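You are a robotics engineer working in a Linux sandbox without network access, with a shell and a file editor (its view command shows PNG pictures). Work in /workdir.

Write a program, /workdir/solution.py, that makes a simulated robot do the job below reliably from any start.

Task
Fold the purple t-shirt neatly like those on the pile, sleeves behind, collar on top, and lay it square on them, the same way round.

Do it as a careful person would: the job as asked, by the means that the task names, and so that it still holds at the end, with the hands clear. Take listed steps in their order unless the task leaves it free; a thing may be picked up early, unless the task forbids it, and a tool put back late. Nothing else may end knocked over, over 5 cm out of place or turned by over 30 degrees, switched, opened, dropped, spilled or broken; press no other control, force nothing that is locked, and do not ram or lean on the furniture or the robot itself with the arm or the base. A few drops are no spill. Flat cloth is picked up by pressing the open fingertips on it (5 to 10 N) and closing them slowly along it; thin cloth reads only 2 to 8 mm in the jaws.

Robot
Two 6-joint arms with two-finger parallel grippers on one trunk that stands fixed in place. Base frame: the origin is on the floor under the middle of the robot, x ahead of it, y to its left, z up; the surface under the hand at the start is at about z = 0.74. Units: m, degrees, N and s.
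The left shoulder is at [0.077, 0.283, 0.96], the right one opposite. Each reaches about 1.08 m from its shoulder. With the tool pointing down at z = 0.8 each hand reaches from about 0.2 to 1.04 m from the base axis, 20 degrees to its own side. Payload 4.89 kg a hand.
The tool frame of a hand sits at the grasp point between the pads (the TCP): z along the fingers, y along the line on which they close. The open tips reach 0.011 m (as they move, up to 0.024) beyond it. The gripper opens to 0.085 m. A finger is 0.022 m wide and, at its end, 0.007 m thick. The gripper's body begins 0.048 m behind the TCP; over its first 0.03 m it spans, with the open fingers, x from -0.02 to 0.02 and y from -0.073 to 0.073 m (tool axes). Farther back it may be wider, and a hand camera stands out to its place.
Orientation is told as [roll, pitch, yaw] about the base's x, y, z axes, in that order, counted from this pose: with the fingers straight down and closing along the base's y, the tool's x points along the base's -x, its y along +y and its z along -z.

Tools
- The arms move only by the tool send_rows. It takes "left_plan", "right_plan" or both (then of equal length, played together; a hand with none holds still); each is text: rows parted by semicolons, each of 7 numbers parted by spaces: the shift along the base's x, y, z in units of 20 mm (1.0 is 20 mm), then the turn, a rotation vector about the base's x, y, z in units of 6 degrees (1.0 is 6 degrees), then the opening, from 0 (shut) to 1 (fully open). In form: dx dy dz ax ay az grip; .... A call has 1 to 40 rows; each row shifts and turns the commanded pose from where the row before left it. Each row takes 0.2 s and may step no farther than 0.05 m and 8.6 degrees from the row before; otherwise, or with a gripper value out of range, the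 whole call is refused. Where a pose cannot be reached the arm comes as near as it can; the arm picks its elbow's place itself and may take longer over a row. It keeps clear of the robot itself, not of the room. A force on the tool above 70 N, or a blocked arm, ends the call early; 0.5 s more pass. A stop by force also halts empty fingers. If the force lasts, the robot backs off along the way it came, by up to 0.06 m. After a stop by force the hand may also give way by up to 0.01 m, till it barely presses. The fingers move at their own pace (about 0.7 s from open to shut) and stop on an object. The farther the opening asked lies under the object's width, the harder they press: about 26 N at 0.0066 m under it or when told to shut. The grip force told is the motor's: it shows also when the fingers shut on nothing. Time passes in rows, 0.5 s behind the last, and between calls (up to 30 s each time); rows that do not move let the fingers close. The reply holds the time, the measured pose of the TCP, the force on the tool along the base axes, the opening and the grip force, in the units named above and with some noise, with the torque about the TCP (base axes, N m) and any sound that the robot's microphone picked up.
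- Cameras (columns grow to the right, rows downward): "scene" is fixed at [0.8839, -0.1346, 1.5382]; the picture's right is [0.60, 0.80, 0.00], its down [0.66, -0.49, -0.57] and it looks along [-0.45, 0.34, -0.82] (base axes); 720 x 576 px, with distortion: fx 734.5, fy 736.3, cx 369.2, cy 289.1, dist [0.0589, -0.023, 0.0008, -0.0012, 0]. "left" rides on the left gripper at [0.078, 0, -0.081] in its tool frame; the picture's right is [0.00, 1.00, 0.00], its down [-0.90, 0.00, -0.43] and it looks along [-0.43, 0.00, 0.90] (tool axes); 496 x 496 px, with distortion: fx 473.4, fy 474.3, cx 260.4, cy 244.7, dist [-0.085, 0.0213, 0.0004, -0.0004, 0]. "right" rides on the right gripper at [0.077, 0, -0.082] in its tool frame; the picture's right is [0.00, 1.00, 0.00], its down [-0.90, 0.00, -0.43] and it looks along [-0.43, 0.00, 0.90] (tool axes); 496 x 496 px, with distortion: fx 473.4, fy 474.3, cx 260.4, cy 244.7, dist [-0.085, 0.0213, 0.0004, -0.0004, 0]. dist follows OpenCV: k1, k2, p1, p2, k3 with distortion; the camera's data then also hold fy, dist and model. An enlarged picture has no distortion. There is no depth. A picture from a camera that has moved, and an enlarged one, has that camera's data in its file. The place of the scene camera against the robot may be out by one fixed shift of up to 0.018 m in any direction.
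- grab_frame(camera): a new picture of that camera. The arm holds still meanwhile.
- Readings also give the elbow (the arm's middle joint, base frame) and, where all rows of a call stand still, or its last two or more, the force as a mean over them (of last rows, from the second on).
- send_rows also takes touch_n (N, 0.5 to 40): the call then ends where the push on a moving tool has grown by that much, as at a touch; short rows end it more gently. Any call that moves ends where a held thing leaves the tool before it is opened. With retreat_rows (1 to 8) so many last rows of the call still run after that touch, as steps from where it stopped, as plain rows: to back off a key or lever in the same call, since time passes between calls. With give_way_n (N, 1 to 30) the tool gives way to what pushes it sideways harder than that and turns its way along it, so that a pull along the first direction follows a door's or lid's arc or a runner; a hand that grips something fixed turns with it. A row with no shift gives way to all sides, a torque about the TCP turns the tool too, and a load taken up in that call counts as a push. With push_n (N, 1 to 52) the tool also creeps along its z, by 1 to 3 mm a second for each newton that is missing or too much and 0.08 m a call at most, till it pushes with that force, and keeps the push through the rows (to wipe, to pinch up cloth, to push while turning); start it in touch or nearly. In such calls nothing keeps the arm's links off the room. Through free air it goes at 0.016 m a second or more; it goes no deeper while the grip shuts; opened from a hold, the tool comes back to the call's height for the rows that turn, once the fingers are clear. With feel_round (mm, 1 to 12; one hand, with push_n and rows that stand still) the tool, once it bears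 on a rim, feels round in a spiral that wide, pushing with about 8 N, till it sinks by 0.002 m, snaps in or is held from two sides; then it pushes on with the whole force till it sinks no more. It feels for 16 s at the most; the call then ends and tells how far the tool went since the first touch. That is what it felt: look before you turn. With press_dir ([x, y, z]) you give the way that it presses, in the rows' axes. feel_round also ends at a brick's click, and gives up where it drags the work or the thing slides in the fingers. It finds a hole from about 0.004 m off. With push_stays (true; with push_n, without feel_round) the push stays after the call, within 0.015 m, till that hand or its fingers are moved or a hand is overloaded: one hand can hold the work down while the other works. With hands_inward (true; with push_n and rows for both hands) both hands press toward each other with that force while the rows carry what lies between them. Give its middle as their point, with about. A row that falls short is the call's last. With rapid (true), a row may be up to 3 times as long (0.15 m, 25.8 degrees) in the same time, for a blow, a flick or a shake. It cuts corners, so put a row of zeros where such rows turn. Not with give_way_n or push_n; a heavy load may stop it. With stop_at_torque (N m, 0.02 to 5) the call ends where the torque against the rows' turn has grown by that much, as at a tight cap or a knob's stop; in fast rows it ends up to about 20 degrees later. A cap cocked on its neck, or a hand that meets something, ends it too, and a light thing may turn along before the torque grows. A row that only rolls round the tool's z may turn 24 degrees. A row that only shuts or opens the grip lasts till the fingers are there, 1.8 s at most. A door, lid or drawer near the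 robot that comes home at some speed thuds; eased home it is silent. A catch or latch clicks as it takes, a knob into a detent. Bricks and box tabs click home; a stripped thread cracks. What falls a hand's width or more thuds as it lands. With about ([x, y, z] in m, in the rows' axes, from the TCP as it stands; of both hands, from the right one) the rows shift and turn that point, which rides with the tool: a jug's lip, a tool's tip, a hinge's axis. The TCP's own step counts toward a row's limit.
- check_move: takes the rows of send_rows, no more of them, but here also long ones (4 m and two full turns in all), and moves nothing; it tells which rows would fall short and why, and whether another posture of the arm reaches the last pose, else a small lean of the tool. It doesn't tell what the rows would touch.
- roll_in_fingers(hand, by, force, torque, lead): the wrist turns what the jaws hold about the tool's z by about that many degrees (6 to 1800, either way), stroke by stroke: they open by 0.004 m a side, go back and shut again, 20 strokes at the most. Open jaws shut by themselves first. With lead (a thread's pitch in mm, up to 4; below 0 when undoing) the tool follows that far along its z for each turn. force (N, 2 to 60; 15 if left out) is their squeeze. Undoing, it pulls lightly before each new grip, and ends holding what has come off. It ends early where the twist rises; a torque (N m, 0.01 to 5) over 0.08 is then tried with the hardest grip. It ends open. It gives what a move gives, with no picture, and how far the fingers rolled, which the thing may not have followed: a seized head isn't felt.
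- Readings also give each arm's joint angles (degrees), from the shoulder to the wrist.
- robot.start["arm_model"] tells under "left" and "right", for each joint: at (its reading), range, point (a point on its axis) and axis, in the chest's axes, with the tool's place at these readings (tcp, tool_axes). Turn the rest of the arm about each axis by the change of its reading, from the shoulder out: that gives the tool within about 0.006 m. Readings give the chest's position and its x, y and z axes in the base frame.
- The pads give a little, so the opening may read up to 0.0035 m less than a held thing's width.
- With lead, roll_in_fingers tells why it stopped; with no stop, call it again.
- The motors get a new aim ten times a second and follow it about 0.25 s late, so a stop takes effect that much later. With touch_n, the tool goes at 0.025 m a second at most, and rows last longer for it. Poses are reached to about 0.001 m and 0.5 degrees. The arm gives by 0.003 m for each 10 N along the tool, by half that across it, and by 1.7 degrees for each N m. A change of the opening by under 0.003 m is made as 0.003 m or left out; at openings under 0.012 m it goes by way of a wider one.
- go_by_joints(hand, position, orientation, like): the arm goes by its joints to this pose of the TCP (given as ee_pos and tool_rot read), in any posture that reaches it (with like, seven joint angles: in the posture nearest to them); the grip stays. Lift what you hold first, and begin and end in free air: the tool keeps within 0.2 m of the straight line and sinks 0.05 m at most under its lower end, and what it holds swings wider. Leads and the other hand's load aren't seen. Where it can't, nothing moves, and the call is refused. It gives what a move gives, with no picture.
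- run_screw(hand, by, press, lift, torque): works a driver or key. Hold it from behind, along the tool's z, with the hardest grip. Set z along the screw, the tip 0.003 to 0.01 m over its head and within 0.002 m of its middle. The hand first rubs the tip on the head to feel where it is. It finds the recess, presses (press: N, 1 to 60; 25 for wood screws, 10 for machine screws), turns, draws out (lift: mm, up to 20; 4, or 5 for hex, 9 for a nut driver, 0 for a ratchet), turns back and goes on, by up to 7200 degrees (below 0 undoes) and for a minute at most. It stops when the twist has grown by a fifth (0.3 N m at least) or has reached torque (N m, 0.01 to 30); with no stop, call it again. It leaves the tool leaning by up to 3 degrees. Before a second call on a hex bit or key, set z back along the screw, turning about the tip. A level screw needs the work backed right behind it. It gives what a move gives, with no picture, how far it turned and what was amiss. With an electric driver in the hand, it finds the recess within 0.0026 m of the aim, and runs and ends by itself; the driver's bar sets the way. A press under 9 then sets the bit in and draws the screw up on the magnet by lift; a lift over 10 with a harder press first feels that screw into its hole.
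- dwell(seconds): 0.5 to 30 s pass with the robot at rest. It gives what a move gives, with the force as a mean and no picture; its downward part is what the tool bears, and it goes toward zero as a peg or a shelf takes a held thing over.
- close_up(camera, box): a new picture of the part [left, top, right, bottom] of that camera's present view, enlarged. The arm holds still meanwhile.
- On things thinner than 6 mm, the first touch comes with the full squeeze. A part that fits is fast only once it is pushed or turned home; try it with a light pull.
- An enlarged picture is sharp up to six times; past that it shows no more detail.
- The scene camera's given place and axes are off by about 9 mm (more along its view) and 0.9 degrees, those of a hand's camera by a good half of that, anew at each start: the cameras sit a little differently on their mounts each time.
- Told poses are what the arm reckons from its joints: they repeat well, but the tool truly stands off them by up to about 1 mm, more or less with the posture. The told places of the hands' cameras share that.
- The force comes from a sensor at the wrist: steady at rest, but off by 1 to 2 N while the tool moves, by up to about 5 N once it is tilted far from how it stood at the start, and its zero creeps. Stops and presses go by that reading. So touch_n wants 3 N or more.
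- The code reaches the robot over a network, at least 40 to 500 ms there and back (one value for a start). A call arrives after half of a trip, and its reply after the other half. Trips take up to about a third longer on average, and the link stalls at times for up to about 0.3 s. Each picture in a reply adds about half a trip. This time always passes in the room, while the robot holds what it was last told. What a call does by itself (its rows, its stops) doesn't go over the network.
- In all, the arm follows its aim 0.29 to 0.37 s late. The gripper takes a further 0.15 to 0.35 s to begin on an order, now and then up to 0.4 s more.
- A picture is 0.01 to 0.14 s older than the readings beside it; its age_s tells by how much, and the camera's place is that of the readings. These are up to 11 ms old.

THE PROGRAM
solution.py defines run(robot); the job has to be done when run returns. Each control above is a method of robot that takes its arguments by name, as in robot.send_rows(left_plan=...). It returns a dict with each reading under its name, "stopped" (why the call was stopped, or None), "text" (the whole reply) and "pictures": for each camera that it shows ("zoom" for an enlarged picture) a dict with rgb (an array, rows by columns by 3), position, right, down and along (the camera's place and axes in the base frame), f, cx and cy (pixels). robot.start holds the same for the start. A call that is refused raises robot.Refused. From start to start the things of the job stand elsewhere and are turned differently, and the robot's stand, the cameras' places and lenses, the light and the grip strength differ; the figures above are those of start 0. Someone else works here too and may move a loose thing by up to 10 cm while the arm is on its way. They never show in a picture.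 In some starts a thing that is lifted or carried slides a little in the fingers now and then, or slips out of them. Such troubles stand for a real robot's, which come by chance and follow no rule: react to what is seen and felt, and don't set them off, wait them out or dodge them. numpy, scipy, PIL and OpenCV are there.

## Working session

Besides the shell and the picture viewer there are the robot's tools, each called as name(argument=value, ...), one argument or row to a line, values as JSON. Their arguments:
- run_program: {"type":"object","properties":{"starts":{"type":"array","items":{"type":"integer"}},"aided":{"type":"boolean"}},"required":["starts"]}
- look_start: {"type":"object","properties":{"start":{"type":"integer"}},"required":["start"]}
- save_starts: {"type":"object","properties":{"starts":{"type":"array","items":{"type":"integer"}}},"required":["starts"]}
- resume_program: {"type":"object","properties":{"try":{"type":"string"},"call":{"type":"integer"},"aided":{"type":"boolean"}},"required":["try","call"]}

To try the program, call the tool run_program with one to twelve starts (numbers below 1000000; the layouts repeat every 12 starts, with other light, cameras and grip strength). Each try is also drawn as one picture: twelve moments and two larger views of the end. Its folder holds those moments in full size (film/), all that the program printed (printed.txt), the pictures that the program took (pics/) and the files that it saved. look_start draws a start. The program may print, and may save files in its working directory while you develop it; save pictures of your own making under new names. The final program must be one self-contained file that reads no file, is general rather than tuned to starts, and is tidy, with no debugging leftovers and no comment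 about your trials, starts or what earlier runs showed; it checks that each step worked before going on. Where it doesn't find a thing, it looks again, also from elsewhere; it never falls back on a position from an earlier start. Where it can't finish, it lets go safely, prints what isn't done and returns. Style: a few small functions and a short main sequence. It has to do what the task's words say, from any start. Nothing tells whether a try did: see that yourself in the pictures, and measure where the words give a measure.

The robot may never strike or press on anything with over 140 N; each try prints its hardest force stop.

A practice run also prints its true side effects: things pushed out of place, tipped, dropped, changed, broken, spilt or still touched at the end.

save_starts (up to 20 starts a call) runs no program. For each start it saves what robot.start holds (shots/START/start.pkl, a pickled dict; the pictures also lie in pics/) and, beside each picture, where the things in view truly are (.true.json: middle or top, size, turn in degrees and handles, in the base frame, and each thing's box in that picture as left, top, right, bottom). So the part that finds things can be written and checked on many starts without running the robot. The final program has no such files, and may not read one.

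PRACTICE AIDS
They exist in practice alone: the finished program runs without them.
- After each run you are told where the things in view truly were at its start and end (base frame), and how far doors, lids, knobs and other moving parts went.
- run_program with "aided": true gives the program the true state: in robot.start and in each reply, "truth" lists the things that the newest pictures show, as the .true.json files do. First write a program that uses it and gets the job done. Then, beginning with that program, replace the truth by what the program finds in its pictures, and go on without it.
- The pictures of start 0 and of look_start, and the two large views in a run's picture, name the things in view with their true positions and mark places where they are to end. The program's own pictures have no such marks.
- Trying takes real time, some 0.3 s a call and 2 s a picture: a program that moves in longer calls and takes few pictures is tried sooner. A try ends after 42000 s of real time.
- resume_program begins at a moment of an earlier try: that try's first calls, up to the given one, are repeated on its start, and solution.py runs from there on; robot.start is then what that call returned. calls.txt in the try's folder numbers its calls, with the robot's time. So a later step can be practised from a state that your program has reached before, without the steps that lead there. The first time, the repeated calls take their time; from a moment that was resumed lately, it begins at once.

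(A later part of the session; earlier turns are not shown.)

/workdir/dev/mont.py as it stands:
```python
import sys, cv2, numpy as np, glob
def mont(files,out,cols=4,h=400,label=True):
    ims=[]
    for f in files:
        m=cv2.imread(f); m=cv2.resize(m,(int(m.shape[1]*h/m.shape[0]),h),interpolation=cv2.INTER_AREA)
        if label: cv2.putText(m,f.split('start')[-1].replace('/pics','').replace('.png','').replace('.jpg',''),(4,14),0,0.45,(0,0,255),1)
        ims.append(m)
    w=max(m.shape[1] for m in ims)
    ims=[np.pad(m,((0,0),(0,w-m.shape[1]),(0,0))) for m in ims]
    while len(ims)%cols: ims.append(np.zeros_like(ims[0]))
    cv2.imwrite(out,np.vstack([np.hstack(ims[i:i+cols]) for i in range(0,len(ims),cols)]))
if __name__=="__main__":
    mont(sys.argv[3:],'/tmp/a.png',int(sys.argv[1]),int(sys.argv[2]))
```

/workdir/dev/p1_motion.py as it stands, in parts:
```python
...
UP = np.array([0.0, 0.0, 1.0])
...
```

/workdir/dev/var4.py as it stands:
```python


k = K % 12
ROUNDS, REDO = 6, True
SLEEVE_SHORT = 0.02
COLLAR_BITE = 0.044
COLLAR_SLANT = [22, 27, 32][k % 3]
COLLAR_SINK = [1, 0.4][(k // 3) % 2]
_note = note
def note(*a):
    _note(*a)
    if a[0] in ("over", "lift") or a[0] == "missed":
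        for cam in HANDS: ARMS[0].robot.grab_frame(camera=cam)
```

```bash
cd /workdir; cat > dev/brief.py <<'E'
import sys,glob,re
for d in sorted(glob.glob(f'/workdir/runs/{sys.argv[1]}_start*'),key=lambda d:int(d.split('start')[-1])):
    out=[]; L=open(d+'/log.txt').read().split('\n')
    for i,l in enumerate(L):
        if not l.startswith('##'): continue
        w=l.split()
        if w[1]=='spread':
            m=re.match(r'## spread (\d) (None|\(.*?\d\)) (True|False) (\[\]|\[\((True|False))',l) or re.match(r'## spread (\d) (None|\(\(.*?\), \(.*?\), -?\d+\)) (True|False) (\[\]|\[\((True|False))',l)
            m=re.match(r'## spread (\d+) (.*?) (True|False) \[(.*)',l)
            kind='-' if len(m[4])<3 else 'hem' if m[4].startswith('(True') else 'sh' if '0.309' in m[4][-30:] else 'tip'
            out.append('S%s[%s%s]%s'%(m[1],re.sub(r'[(),]','',m[2]),' UP' if m[3]=='True' else '',kind))
        elif w[1]=='measure': 
            n=[float(x) for x in re.findall(r'-?\d+\.\d*(?:e[-+]\d+)?',l)]; out.append('M(%.3f %.3f %.2f %.0f c%.3f)'%(*n[:4],n[5]))
        elif w[1]=='lift': out.append('W'+str([re.findall(r'w=([\d.]+)',x) for x in L[i-2:i]]).replace("'",""))
        elif w[1] in('final','mishap','missed','offpile'): out.append(re.sub(r'[()]','',l[3:])[:90])
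    print(d.split('start')[-1],' '.join(out))
E
python3 dev/brief.py 017; cd dev; python3 t_done.py 017
```

```text
192 S0[None]tip S1[0.843 0.28 85]hem S2[0.915 0.283 180]hem M(0.427 0.191 0.97 -173 c0.013) M(0.219 0.193 0.98 -173 c0.008) W[[0.0035, 0.0072], [0.0032, 0.0061]] final False [-0.15 -0.124] [0.106 0.087] offpile 0 S1[None]tip S2[0.641 0.28 -25]sh missed ['left'] S3[None]tip S4[0.802 0.263 160]hem S5[0.9 0.276 180]sh
193 S0[None]tip S1[0.829 0.266 85]hem S2[0.881 0.276 180]sh M(0.432 0.187 0.96 -175 c-0.003) M(0.215 0.198 0.95 179 c-0.004) W[[0.0057, 0.0068], [0.0047, 0.0065]] final [-0.043, 0.002], 0.049 [-0.107 -0.12 ] [0.109 0.102] offpile 0 S1[None UP]tip S2[None]tip S3[None UP]tip S4[None UP]tip S5[None]tip
194 S0[None]tip S1[0.761 0.284 75]hem S2[0.919 0.299 180]hem M(0.424 0.178 0.99 -177 c0.006) M(0.222 0.180 0.99 -176 c0.006) W[[0.0077, 0.0077], [0.0067, 0.0067]] final [-0.021, 0.008], 0.042 [-0.104 -0.098] [0.119 0.093] offpile 0 S1[None]tip S2[None]tip S3[None]tip S4[None]tip S5[None UP]tip
195 S0[None]tip S1[0.796 0.305 80]hem S2[0.897 0.309 180]hem mishap a hand fell short of its goal S0[0.708 0.231 -105]hem S1[0.831 0.253 180]sh S2[0.793 0.304 80 UP]hem S3[0.814 0.32 180]hem S4[0.817 0.313 175]hem S5[0.824 0.314 180]hem
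196 S0[None]tip mishap stopped in row 4 left hand: the held thing left the tool; the commanded pose is now S1[None]tip S2[None UP]tip S3[None]tip S4[None]tip S5[None UP]tip mishap the shirt did not come to lie flat S0[None UP]tip S1[None]tip S2[0.772 0.185 -65]sh S3[0.868 0.303 75]hem S4[0.933 0.316 180]hem
197 S0[None]tip S1[0.754 0.279 80]hem S2[0.919 0.293 180]hem mishap a hand fell short of its goal S0[0.736 0.269 -10]sh mishap a hand fell short of its goal S1[0.613 0.172 180]sh mishap a hand fell short of its goal S2[None]tip S3[0.735 0.306 -20]sh mishap a hand fell short of its goal S4[0.662 0.256 -10]sh S5[0.776 0.301 -20]sh mishap a hand fell short of its goal
198 S0[None]tip S1[0.796 0.278 80]hem S2[0.928 0.305 180]hem M(0.422 0.199 0.98 180 c0.010) M(0.226 0.202 0.97 -178 c0.013) W[[0.0067, 0.0064], [0.0064, 0.0059]] final [-0.014, 0.001], 0.029 [-0.104 -0.108] [0.129 0.106] offpile 0 S1[None UP]tip S2[None UP]tip S3[0.907 0.227 -55]sh S4[0.863 0.318 75]hem S5[0.928 0.276 -175]sh
199 S0[None]tip S1[0.819 0.268 90]hem S2[0.883 0.257 180]sh mishap a hand fell short of its goal S0[None]tip S1[0.781 0.294 40 UP]hem S2[0.849 0.288 -175]hem S3[0.874 0.3 175]hem S4[0.898 0.303 175]hem
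200 S0[None]tip S1[0.822 0.304 85]hem S2[0.935 0.314 180]hem M(0.425 0.189 0.98 -174 c0.000) M(0.222 0.195 0.98 -167 c-0.001) W[[0.0085, 0.0063], [0.0078, 0.0056]] mishap a hand fell short of its goal S0[None UP]tip S1[None UP]tip S2[0.825 0.289 145 UP]sh S3[0.767 0.283 70]hem S4[0.915 0.286 175]hem
201 S0[None]tip S1[0.814 0.295 80]hem S2[0.92 0.301 180]hem M(0.421 0.194 0.98 -176 c0.005) M(0.222 0.200 0.98 175 c0.007) W[[0.008, 0.0088], [0.0069, 0.0076]] final [-0.019, 0.015], 0.03 [-0.104 -0.107] [0.128 0.104] offpile 0 S1[None UP]tip S2[0.689 0.282 145]hem S3[0.883 0.292 -175]hem
202 S0[None]tip S1[0.751 0.247 85]hem S2[0.906 0.315 175]hem M(0.422 0.166 1.00 -178 c0.003) M(0.221 0.172 0.98 -178 c0.003) W[[0.0065, 0.0072], [0.0059, 0.0068]] final [-0.032, 0.01 ], 0.035 [-0.104 -0.093] [0.119 0.092] offpile 0 S1[None UP]- S2[None]tip S3[0.603 0.259 165]hem S4[0.699 0.271 175]sh S5[None]tip
203 S0[None]tip S1[0.795 0.275 85]hem S2[0.918 0.304 180]hem M(0.420 0.179 0.99 -178 c0.002) M(0.224 0.182 0.98 179 c0.002) W[[0.0059, 0.0073], [0.0057, 0.0067]] final [-0.02 , 0.021], 0.033 [-0.102 -0.092] [0.124 0.106] offpile 0 S1[None]tip S2[None]tip S3[None]tip S4[0.685 0.259 130]hem S5[0.747 0.268 180]sh
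```

View /tmp/a.png

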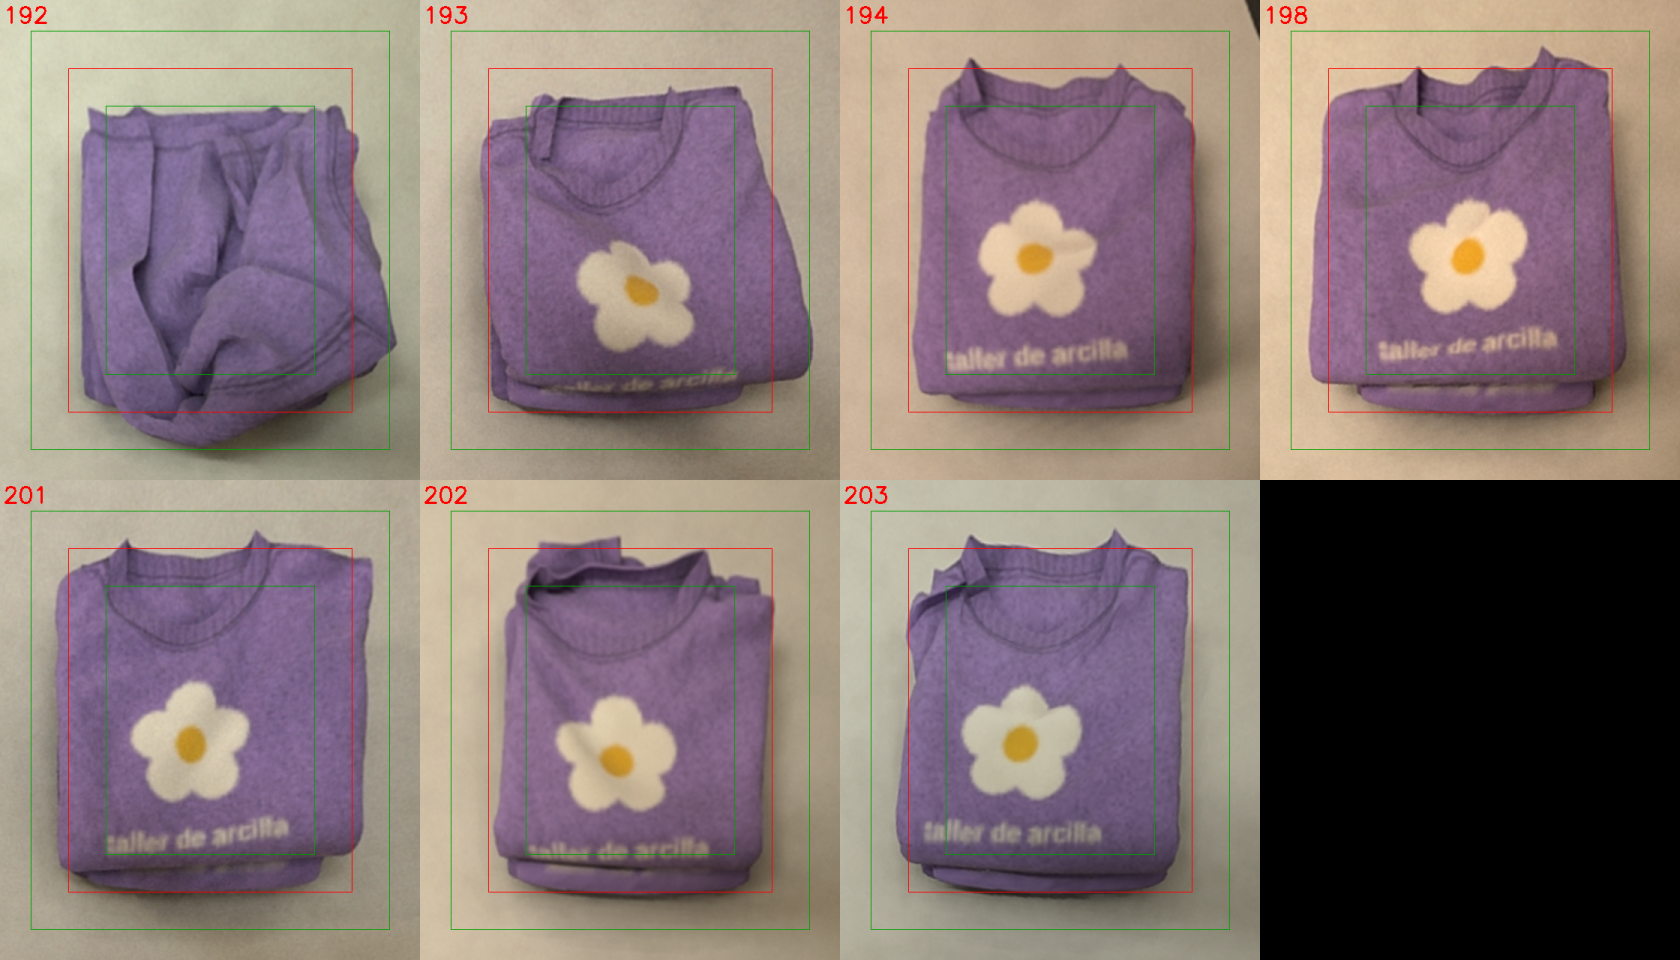

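```bash
cd /workdir; for s in 195 197 199 200; do echo "== $s"; grep -m1 "## table" runs/017_start$s/log.txt | cut -c100-; grep -B3 "fell short" runs/017_start$s/log.txt | grep -v "^\[[0-9]* v\|mishap\|^--" | sed 's/F=\[[^]]*\]//g; s/real=[0-9]*//' | cut -c1-230 | head -$([ $s = 197 ] && echo 9 || echo 3); done; grep -B5 "held thing" runs/017_start196/log.txt | sed 's/F=\[[^]]*\]//g' | cut -c1-200 | head -6; F=""; for s in 192 193 194 198 200 201 202 203; do d=runs/017_start$s; F="$F $(ls $d/v*_lift_left.png $d/v*_lift_right.png $d/v*_over_left.png $d/v*_over_right.png 2>/dev/null)"; [ $s = 200 ] && F="$F $(ls $d/v*_lift_left.png $d/v*_lift_right.png)"; done; python3 dev/mont.py 8 236 $F; for s in 192 193 194 198 200 201 202 203; do grep -B3 "## lift" runs/017_start$s/log.txt | head -2 | sed 's/real=[0-9]*//' | cut -c1-200; done
```

```text
== 195
(0.178)) 0.774 0.402 0.544 [0.877 0.112 ]
[62 send2 t=111.9 ] l: [0.872, -0.068, 0.772] [0, -12, 1]  w=0.0374 r: [0.642, -0.08, 0.771] [0, 0, 0]  w=0.0381 
[63 send14 t=115.6 ] l: [0.875, -0.053, 0.768] [0, -12, 1]  w=0.0021 r: [0.642, -0.066, 0.767] [0, -1, 2]  w=0.0021 
[64 send10 t=117.6 ] l: [0.872, 0.032, 0.815] [0, -12, 1]  w=0.0024 r: [0.641, 0.01, 0.82] [0, 0, 2]  w=0.0021 
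== 197
h=(0.177)) 0.774 0.295 0.242 [ 0.82 -0.117]
[61 send14 t=118.2 ] l: [0.814, -0.258, 0.767] [-1, -33, -18]  w=0.0019 r: [0.559, -0.31, 0.766] [0, 0, 2]  w=0.0024 
[62 send10 t=121.0 ] l: [0.805, -0.144, 0.771] [0, -32, -18]  w=0.0019 r: [0.553, -0.118, 0.778] [0, 0, 2]  w=0.0024 
[63 send6 t=122.3 ] l: [0.804, -0.118, 0.77] [-1, -31, -18]  w=0.0259 r: [0.553, -0.105, 0.777] [0, 0, 2]  w=0.0252 
[70 send2 t=141.4 ] l: [0.818, -0.022, 0.771] [0, 0, -12]  w=0.0384 r: [0.782, -0.193, 0.771] [0, 0, -12]  w=0.0384 
[71 send14 t=144.9 ] l: [0.818, -0.022, 0.766] [0, 0, -11]  w=0.0019 r: [0.783, -0.192, 0.767] [0, 0, -11]  w=0.0024 
[72 send18 t=149.2 ] l: [0.48, -0.184, 1.173] [0, 0, 63]  w=0.0019 r: [0.613, -0.257, 1.186] [0, 0, 66]  w=0.0024 
[82 send18 t=182.5 ] l: [0.312, -0.12, 1.21] [0, 0, 58]  w=0.0024 r: [0.584, -0.291, 1.21] [0, 0, 58]  w=0.0036 
[83 send1 t=184.9 ] l: [0.279, -0.1, 1.214] [0, 0, 58]  w=0.0024 r: [0.618, -0.312, 1.214] [0, 0, 58]  w=0.0036 
[84 send18 t=187.1 ] l: [0.229, -0.181, 1.203] [0, 0, 58]  w=0.0024 r: [0.553, -0.413, 1.198] [0, 0, 58]  w=0.0036 
== 199
=(0.176)) 0.774 0.402 0.593 [0.877 0.04 ]
[62 send2 t=132.3 ] l: [0.876, -0.112, 0.774] [0, -20, 1]  w=0.0381 r: [0.628, -0.16, 0.772] [0, 0, 1]  w=0.0381 
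[63 send14 t=136.1 ] l: [0.88, -0.098, 0.768] [-1, -20, 2]  w=0.0024 r: [0.628, -0.145, 0.769] [0, 0, 2]  w=0.0027 
[64 send10 t=139.3 ] l: [0.875, -0.045, 0.798] [0, -20, 2]  w=0.0024 r: [0.626, -0.067, 0.827] [0, 0, 2]  w=0.0027 
== 200
th=(0.178)) 0.774 0.220 0.544 [0.790 0.04 ]
[94 send14 t=176.8 ] l: [0.293, -0.239, 0.992] [0, 0, -114]  w=0.0078 r: [0.235, -0.378, 1.004] [0, 0, 67]  w=0.0056 
[38 v038_table_left] {'own_corners': [[0.623, 0.04, 0.741], [0.581, 0.092, 0.741], [0.554, 0.125, 0.745], [0.68, -0.019, 0.741]], 'neck': [0.588, 0.158, 0.741], 'lies_open': 0.24}
## spread 0 None False [(False, [([0.556, 0.155]), ([ 0.697, -0.024 ])], Frame(origin=([ 0.385, -0.066]), axis=([0.529, 0.848 ])))]
[39 send13 t=57.0 real=139] l: [0.556, 0.155, 0.825] [0, 0, 38]  w=0.0381 r: [0.697, -0.025, 0.824] [0, 0, 38]  w=0.0381 
[40 send2 t=58.5 real=165] l: [0.556, 0.156, 0.771] [0, 0, 38]  w=0.0381 r: [0.697, -0.025, 0.772] [0, 0, 38]  w=0.0381 
[41 send14 t=62.1 real=332] l: [0.557, 0.155, 0.769] [0, 0, 39]  w=0.0072 r: [0.698, -0.024, 0.768] [0, 0, 39]  w=0.0064 
[42 send13 t=63.8 real=409] l: [0.54, 0.15, 0.889] [0, 0, 40]  w=0.0 r: [0.683, -0.023, 0.889] [0, 0, 39]  w=0.0061 stopped in row 4 (left hand): the held thing left the tool; the commanded pose is no
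[88 send2 t=188.2 ] l: [0.435, 0.118, 0.779] [22, 0, -83] F=[0.4, 1.1, 1.2] w=0.0544 r: [0.452, -0.036, 0.779] [-22, 0, 97] F=[-0.2, 1.0, -0.5] w=0.0531 
[89 send14 t=191.9 ] l: [0.458, 0.121, 0.768] [22, 0, -82] F=[-0.1, 0.1, 3.0] w=0.0035 r: [0.474, -0.032, 0.768] [-22, 0, 97] F=[-2.2, -0.1, 6.3] w=0.0072 
[88 send2 t=169.2 ] l: [0.542, 0.214, 0.782] [27, 0, -91] F=[0.0, -0.8, -1.0] w=0.0564 r: [0.541, 0.054, 0.782] [-27, 0, 89] F=[-0.2, -0.8, 0.6] w=0.0567 
[89 send14 t=172.8 ] l: [0.565, 0.213, 0.767] [27, 0, -91] F=[-1.7, -1.5, 5.1] w=0.0057 r: [0.564, 0.054, 0.767] [-27, 0, 90] F=[-1.3, -0.1, 6.1] w=0.0068 
[86 send2 t=170.5 ] l: [0.432, 0.195, 0.783] [32, 0, -86] F=[-0.7, 0.0, 0.4] w=0.0584 r: [0.445, 0.053, 0.783] [-32, 0, 94] F=[0.8, 0.2, 0.1] w=0.0579 
[87 send14 t=174.6 ] l: [0.455, 0.197, 0.769] [32, 0, -86] F=[1.4, -0.8, 7.3] w=0.0077 r: [0.468, 0.055, 0.768] [-32, 0, 95] F=[-1.3, -0.4, 7.8] w=0.0077 
[88 send2 t=176.0 ] l: [0.449, 0.237, 0.779] [22, 0, -88] F=[0.2, -0.8, 1.1] w=0.054 r: [0.443, 0.071, 0.78] [-22, 0, 92] F=[0.9, -0.9, 0.3] w=0.0532 
[89 send14 t=179.5 ] l: [0.47, 0.237, 0.77] [22, 0, -87] F=[-1.1, -1.4, 6.3] w=0.0067 r: [0.466, 0.073, 0.767] [-22, 0, 93] F=[0.1, 0.1, 6.4] w=0.0064 
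[86 send2 t=165.8 ] l: [0.387, 0.072, 0.783] [32, 0, -77] F=[0.8, 0.2, 0.3] w=0.0581 r: [0.424, -0.08, 0.783] [-32, 0, 104] F=[-1.3, 2.2, 2.5] w=0.0592 
[87 send14 t=169.4 ] l: [0.409, 0.077, 0.768] [32, 0, -76] F=[-1.5, 0.3, 6.7] w=0.0085 r: [0.442, -0.076, 0.772] [-32, 0, 104] F=[-1.5, 1.9, 6.0] w=0.0063 
[88 send2 t=195.0 ] l: [0.442, 0.287, 0.779] [22, 0, -95] F=[-0.3, -0.8, -0.4] w=0.0536 r: [0.425, 0.127, 0.779] [-22, 0, 85] F=[-0.2, -1.3, -0.1] w=0.054 
[89 send14 t=198.8 ] l: [0.466, 0.284, 0.769] [22, 0, -94] F=[-0.3, -1.4, 7.3] w=0.008 r: [0.449, 0.124, 0.77] [-23, 0, 85] F=[-0.1, -1.1, 8.1] w=0.0088 
[86 send2 t=196.7 ] l: [0.442, 0.131, 0.78] [27, 0, -88] F=[-0.4, 0.9, -0.4] w=0.0553 r: [0.451, -0.002, 0.781] [-27, 0, 92] F=[0.6, 0.8, 1.6] w=0.056 
[87 send14 t=200.5 ] l: [0.467, 0.132, 0.77] [27, 0, -88] F=[-2.0, 0.3, 6.1] w=0.0065 r: [0.475, -0.0, 0.774] [-27, 0, 93] F=[-0.8, 0.6, 5.9] w=0.0072 
[86 send2 t=182.3 ] l: [0.44, 0.109, 0.782] [32, 0, -91] F=[0.4, 0.3, 0.3] w=0.0591 r: [0.441, -0.035, 0.782] [-32, 0, 90] F=[-1.6, 0.3, -0.4] w=0.0591 
[87 send14 t=185.8 ] l: [0.466, 0.109, 0.769] [32, -1, -90] F=[-1.7, -0.1, 6.9] w=0.0059 r: [0.467, -0.034, 0.77] [-32, 0, 90] F=[-2.8, 1.3, 4.3] w=0.0073 
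```

View /tmp/a.png

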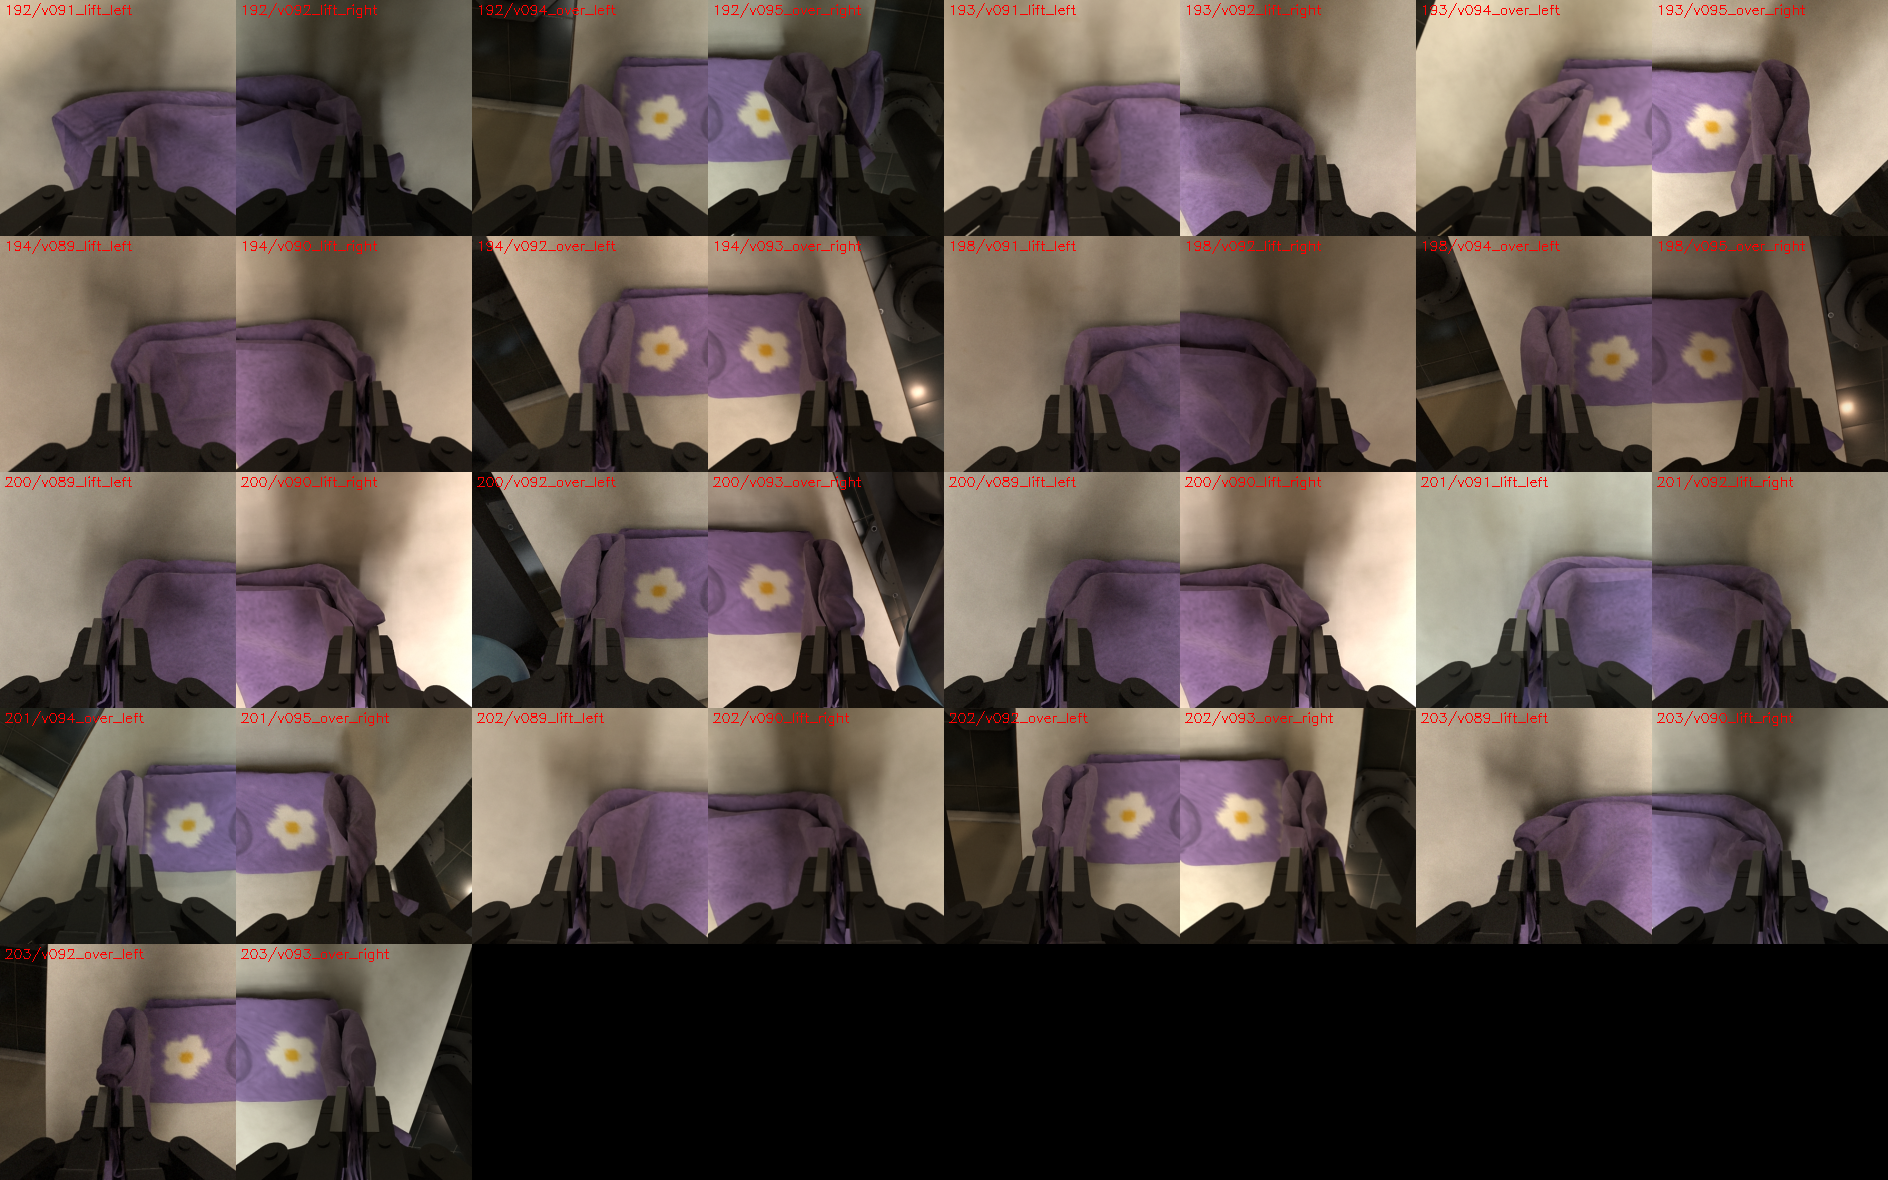

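```bash
cd /workdir; ls dev; wc -l dev/p1_motion.py dev/p2_vision.py dev/p3_task.py dev/var4.py dev/hooks.py; cat dev/build.sh
```

```text
brief.py
build.sh
cal.py
e1.py
e2.py
e3.py
e4.py
e5.py
fake.py
fake2.py
hooks.py
lib0.py
lib1.py
mksaved.py
mkset.py
mont.py
p1_motion.py
p1_old.py
p1_v3.py
p2_v3.py
p2_vision.py
p3_old.py
p3_task.py
p3_v3.py
saved.py
show.py
t.py
t_done.py
t_fit.py
t_fit2.py
t_heap.py
t_hem.py
t_r1.py
t_reach.py
t_site.py
t_vis.py
var1.py
var2.py
var3.py
var4.py
vis.py
x1.py
x2.py
x3.py
x4.py
xlib.py
  138 dev/p1_motion.py
  267 dev/p2_vision.py
  474 dev/p3_task.py
   13 dev/var4.py
   44 dev/hooks.py
  936 total
#!/bin/sh
# build.sh [extra dev files...]
cd /workdir/dev
{ cat p1_motion.py; printf '\n\n'; cat p2_vision.py p3_task.py; for f in "$@"; do cat $f; done; } > ../solution.py
python3 -m py_compile ../solution.py; rm -rf ../__pycache__
```

```bash
cd /workdir/dev; cat p1_motion.py; cat var4.py hooks.py
```

```text
"""Spread the loose purple t-shirt, fold it like those on the pile and lay it on them."""
import itertools
from collections import namedtuple
from contextlib import suppress

import cv2
import numpy as np
from scipy.ndimage import gaussian_filter1d, maximum_filter1d
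from scipy.optimize import least_squares
from scipy.spatial.transform import Rotation

HANDS = ("left", "right")
SIDE = {"left": 1, "right": -1}
SHOULDER = {hand: np.array([0.06, 0.42 * SIDE[hand], 0.96]) for hand in HANDS}
UP = np.array([0.0, 0.0, 1.0])
TABLE = 0.74
TIPS = 0.024        # how far nearly shut fingertips reach beyond the TCP
STROKE = 0.085      # opening of the jaws at grip 1
REACH = 0.805       # longest distance from shoulder to wrist that is asked of an arm


class Mishap(Exception):
    """A step did not have the effect that it should have."""


def unit(v):
    return np.asarray(v, float) / np.linalg.norm(v)


def left_of(v):
    return np.array([-v[1], v[0]])


def bearing(v):
    return np.degrees(np.arctan2(v[1], v[0]))


def heading(degrees):
    return np.array([np.cos(np.radians(degrees)), np.sin(np.radians(degrees))])


# ------------------------------------------------------------------ arms

def pose(xy, z, yaw, grip, tilt=(0, 0)):
    """Pose of the fingertips. They lean from straight down toward `tilt`, by its length in degrees."""
    return np.array([xy[0], xy[1], z, yaw, tilt[0], tilt[1], grip], float)


def turn_of(p):
    return Rotation.from_rotvec([p[5], -p[4], 0], degrees=True) * Rotation.from_euler("z", p[3], degrees=True)


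def tcp_of(p):
    return p[:3] + turn_of(p).apply(TIPS * UP)


def raised(p, by):
    return p + [0, 0, by, 0, 0, 0, 0]


def shifted(p, by):
    return p + [*by, 0, 0, 0, 0, 0]


def gripping(p, grip):
    return np.append(p[:6], grip)


def arm_span(hand, p):
    """Distance from the shoulder to the first wrist joint at this pose."""
    fingers = turn_of(p).apply(-UP)
    wrist = tcp_of(p) - 0.242 * fingers - SHOULDER[hand]
    offset = np.degrees(np.arcsin(min(1.0, 0.134 / np.linalg.norm(wrist[:2]))))
    normal = np.append(left_of(heading(bearing(wrist) + SIDE[hand] * offset)), 0)
    wrist -= 0.1 * unit(np.cross(fingers, normal))
    return np.linalg.norm(wrist - normal * (wrist @ normal))


def leaned(hand, p):
    """The pose with the fingers leaning outward as little as it takes to reach it, else the nearest one."""
    p, outward = p.copy(), unit(p[:2] - SHOULDER[hand][:2])
    while arm_span(hand, p) > REACH:
        p += [0, 0, 0, 0, *outward, 0] if p[4:6] @ outward < 58 else [*-0.001 * outward, 0, 0, 0, 0, 0]
    return p


class Arms:
    """Moves the hands through poses and keeps the latest readings."""

    def __init__(self, robot):
        self.robot, self.readings = robot, dict(robot.start)
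        self.grip = dict.fromkeys(HANDS, 1.0)

    def at(self, hand):
        turn = Rotation.from_euler("xyz", self.readings[hand + "_tool_rot"], degrees=True)
        fingers = turn.apply(-UP)
        place = self.readings[hand + "_ee_pos"] + TIPS * fingers
        tilt = fingers[:2] * np.degrees(1 / np.sinc(np.arccos(min(1.0, -fingers[2])) / np.pi))
        p = pose(place, place[2], 0, self.grip[hand], tilt)
        p[3] = (turn_of(p).inv() * turn).as_rotvec(degrees=True)[2]
        return p

    def holds(self, hand):
        return self.grip[hand] == 0 and self.readings[hand + "_gripper_width"] > 0.0008

    def move(self, paths, step=0.046, **options):
        """Take the hands together through their lists of poses, each leg in one row or more."""
        rows = {hand: [self.at(hand)] for hand in paths}
        for leg in zip(*paths.values()):
            legs = {hand: (rows[hand][-1], goal) for hand, goal in zip(paths, leg)}
            count = max(1, *(int(np.ceil(np.linalg.norm(b[:3] - a[:3]) / step)) for a, b in legs.values()))
            for count in range(count, count + 80):
                part = {hand: [leaned(hand, p) for p in np.linspace(a, b, count + 1)[1:]]
                        for hand, (a, b) in legs.items()}
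                if all(np.linalg.norm(np.diff([rows[hand][-1]] + part[hand], axis=0)[:, 3:6], axis=1).max() < 8.2
                       for hand in paths):
                    break
            for hand in paths:
                rows[hand] += part[hand]
        for first in range(0, len(rows[hand]) - 1, 40):
            plans = {hand + "_plan": self.plan(rows[hand][first:first + 41]) for hand in paths}
            self.readings.update(self.robot.send_rows(**plans, **options))
            self.grip.update({hand: rows[hand][first:first + 41][-1][6] for hand in paths})
            stopped = self.readings["stopped"]
            if stopped and "as much as was asked" in stopped:
                return
            if stopped:
                raise Mishap(stopped)
        if any(np.linalg.norm(self.at(hand)[:3] - rows[hand][-1][:3]) > 0.03 for hand in paths):
            raise Mishap("a hand fell short of its goal")

    @staticmethod
    def plan(poses):
        rows = [[*(tcp_of(b) - tcp_of(a)) / 0.02, *(turn_of(b) * turn_of(a).inv()).as_rotvec(degrees=True) / 6, b[6]]
                for a, b in zip(poses, poses[1:])]
        return "; ".join(" ".join(f"{v:.4f}" for v in row) for row in rows)




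k = K % 12
ROUNDS, REDO = 6, True
SLEEVE_SHORT = 0.02
COLLAR_BITE = 0.044
COLLAR_SLANT = [22, 27, 32][k % 3]
COLLAR_SINK = [1, 0.4][(k // 3) % 2]
_note = note
def note(*a):
    _note(*a)
    if a[0] in ("over", "lift") or a[0] == "missed":
        for cam in HANDS: ARMS[0].robot.grab_frame(camera=cam)


# ---- dev hooks
import re, os, json, time, traceback
K = int(os.getcwd().split("start")[-1]) if "start" in os.getcwd() else 0
LOG = open("log.txt", "a")
STAGE, PREFIX = ["init"], [""]
def note(*a):
    if a[0] not in ("measure", "final"): STAGE[0] = PREFIX[0] + str(a[0]) + (str(a[1]) if len(a) > 1 and isinstance(a[1], int) else "")
    print("##", re.sub(r"(\.\d{3})\d+", r"\1", " ".join(" ".join(str(x) for x in a).split())).replace("array", "").replace("np.float64", ""), file=LOG, flush=True)
class Spy:
    def __init__(s, robot):
        s.robot, s.start, s.n, s.t0, s.Refused = robot, robot.start, 0, time.time(), robot.Refused
        s.truth = None; s.st = dict(robot.start)
    def __getattr__(s, name):
        def call(**kw):
            r = getattr(s.robot, name)(**kw); s.n += 1; s.st.update(r); st = s.st
            if name == "grab_frame":
                cam = kw["camera"]; pic = r["pictures"][cam]; tag = f"v{s.n:03d}_{STAGE[0]}_{cam}"
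                t = [t for t in (r.get("truth") or []) if t.get("name") == "purple t-shirt"]
                extra = {"truth": r.get("truth")}
                if cam != "scene":
                    extra.update(hand_pose=ARMS[0].at(cam).tolist(), width=st[cam + "_gripper_width"], error=CAMS[0].error[cam].tolist())
                cv2.imwrite(tag + ".png", pic["rgb"][:, :, ::-1])
                json.dump({**{k: (v.tolist() if hasattr(v, "tolist") else v) for k, v in pic.items() if k != "rgb"}, **extra}, open(tag + ".json", "w"))
                print(f"[{s.n} {tag}]", t and {k: t[0].get(k) for k in ("own_corners", "neck", "lies_open")}, file=LOG, flush=True)
            else:
                n = len((kw.get("left_plan") or kw.get("right_plan") or "").split(";"))
                print(f"[{s.n} {name[:4]}{n} t={st['clock']} real={time.time()-s.t0:.0f}]", *[f"{h[0]}: {np.round(st[h+'_ee_pos'],3).tolist()} {np.round(st[h+'_tool_rot']).astype(int).tolist()} F={st[h+'_wrist_force']} w={st[h+'_gripper_width']}" for h in HANDS if h + "_plan" in kw], r.get("stopped") or "", file=LOG, flush=True)
            return r
        return call
ARMS, CAMS, TABLES = [], [], []
_t = Table.__init__
def _ti(self, c): TABLES.append(self); _t(self, c)
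Table.__init__ = _ti
_a, _c, _run = Arms.__init__, Cameras.__init__, run
def _ai(self, robot): _a(self, robot); ARMS.append(self)
def _ci(self, arms): _c(self, arms); CAMS.append(self)
Arms.__init__, Cameras.__init__ = _ai, _ci
def run(robot):
    try:
        _run(Spy(robot))
    except Exception:
        traceback.print_exc(file=LOG); LOG.flush(); print(traceback.format_exc()[-300:])
```

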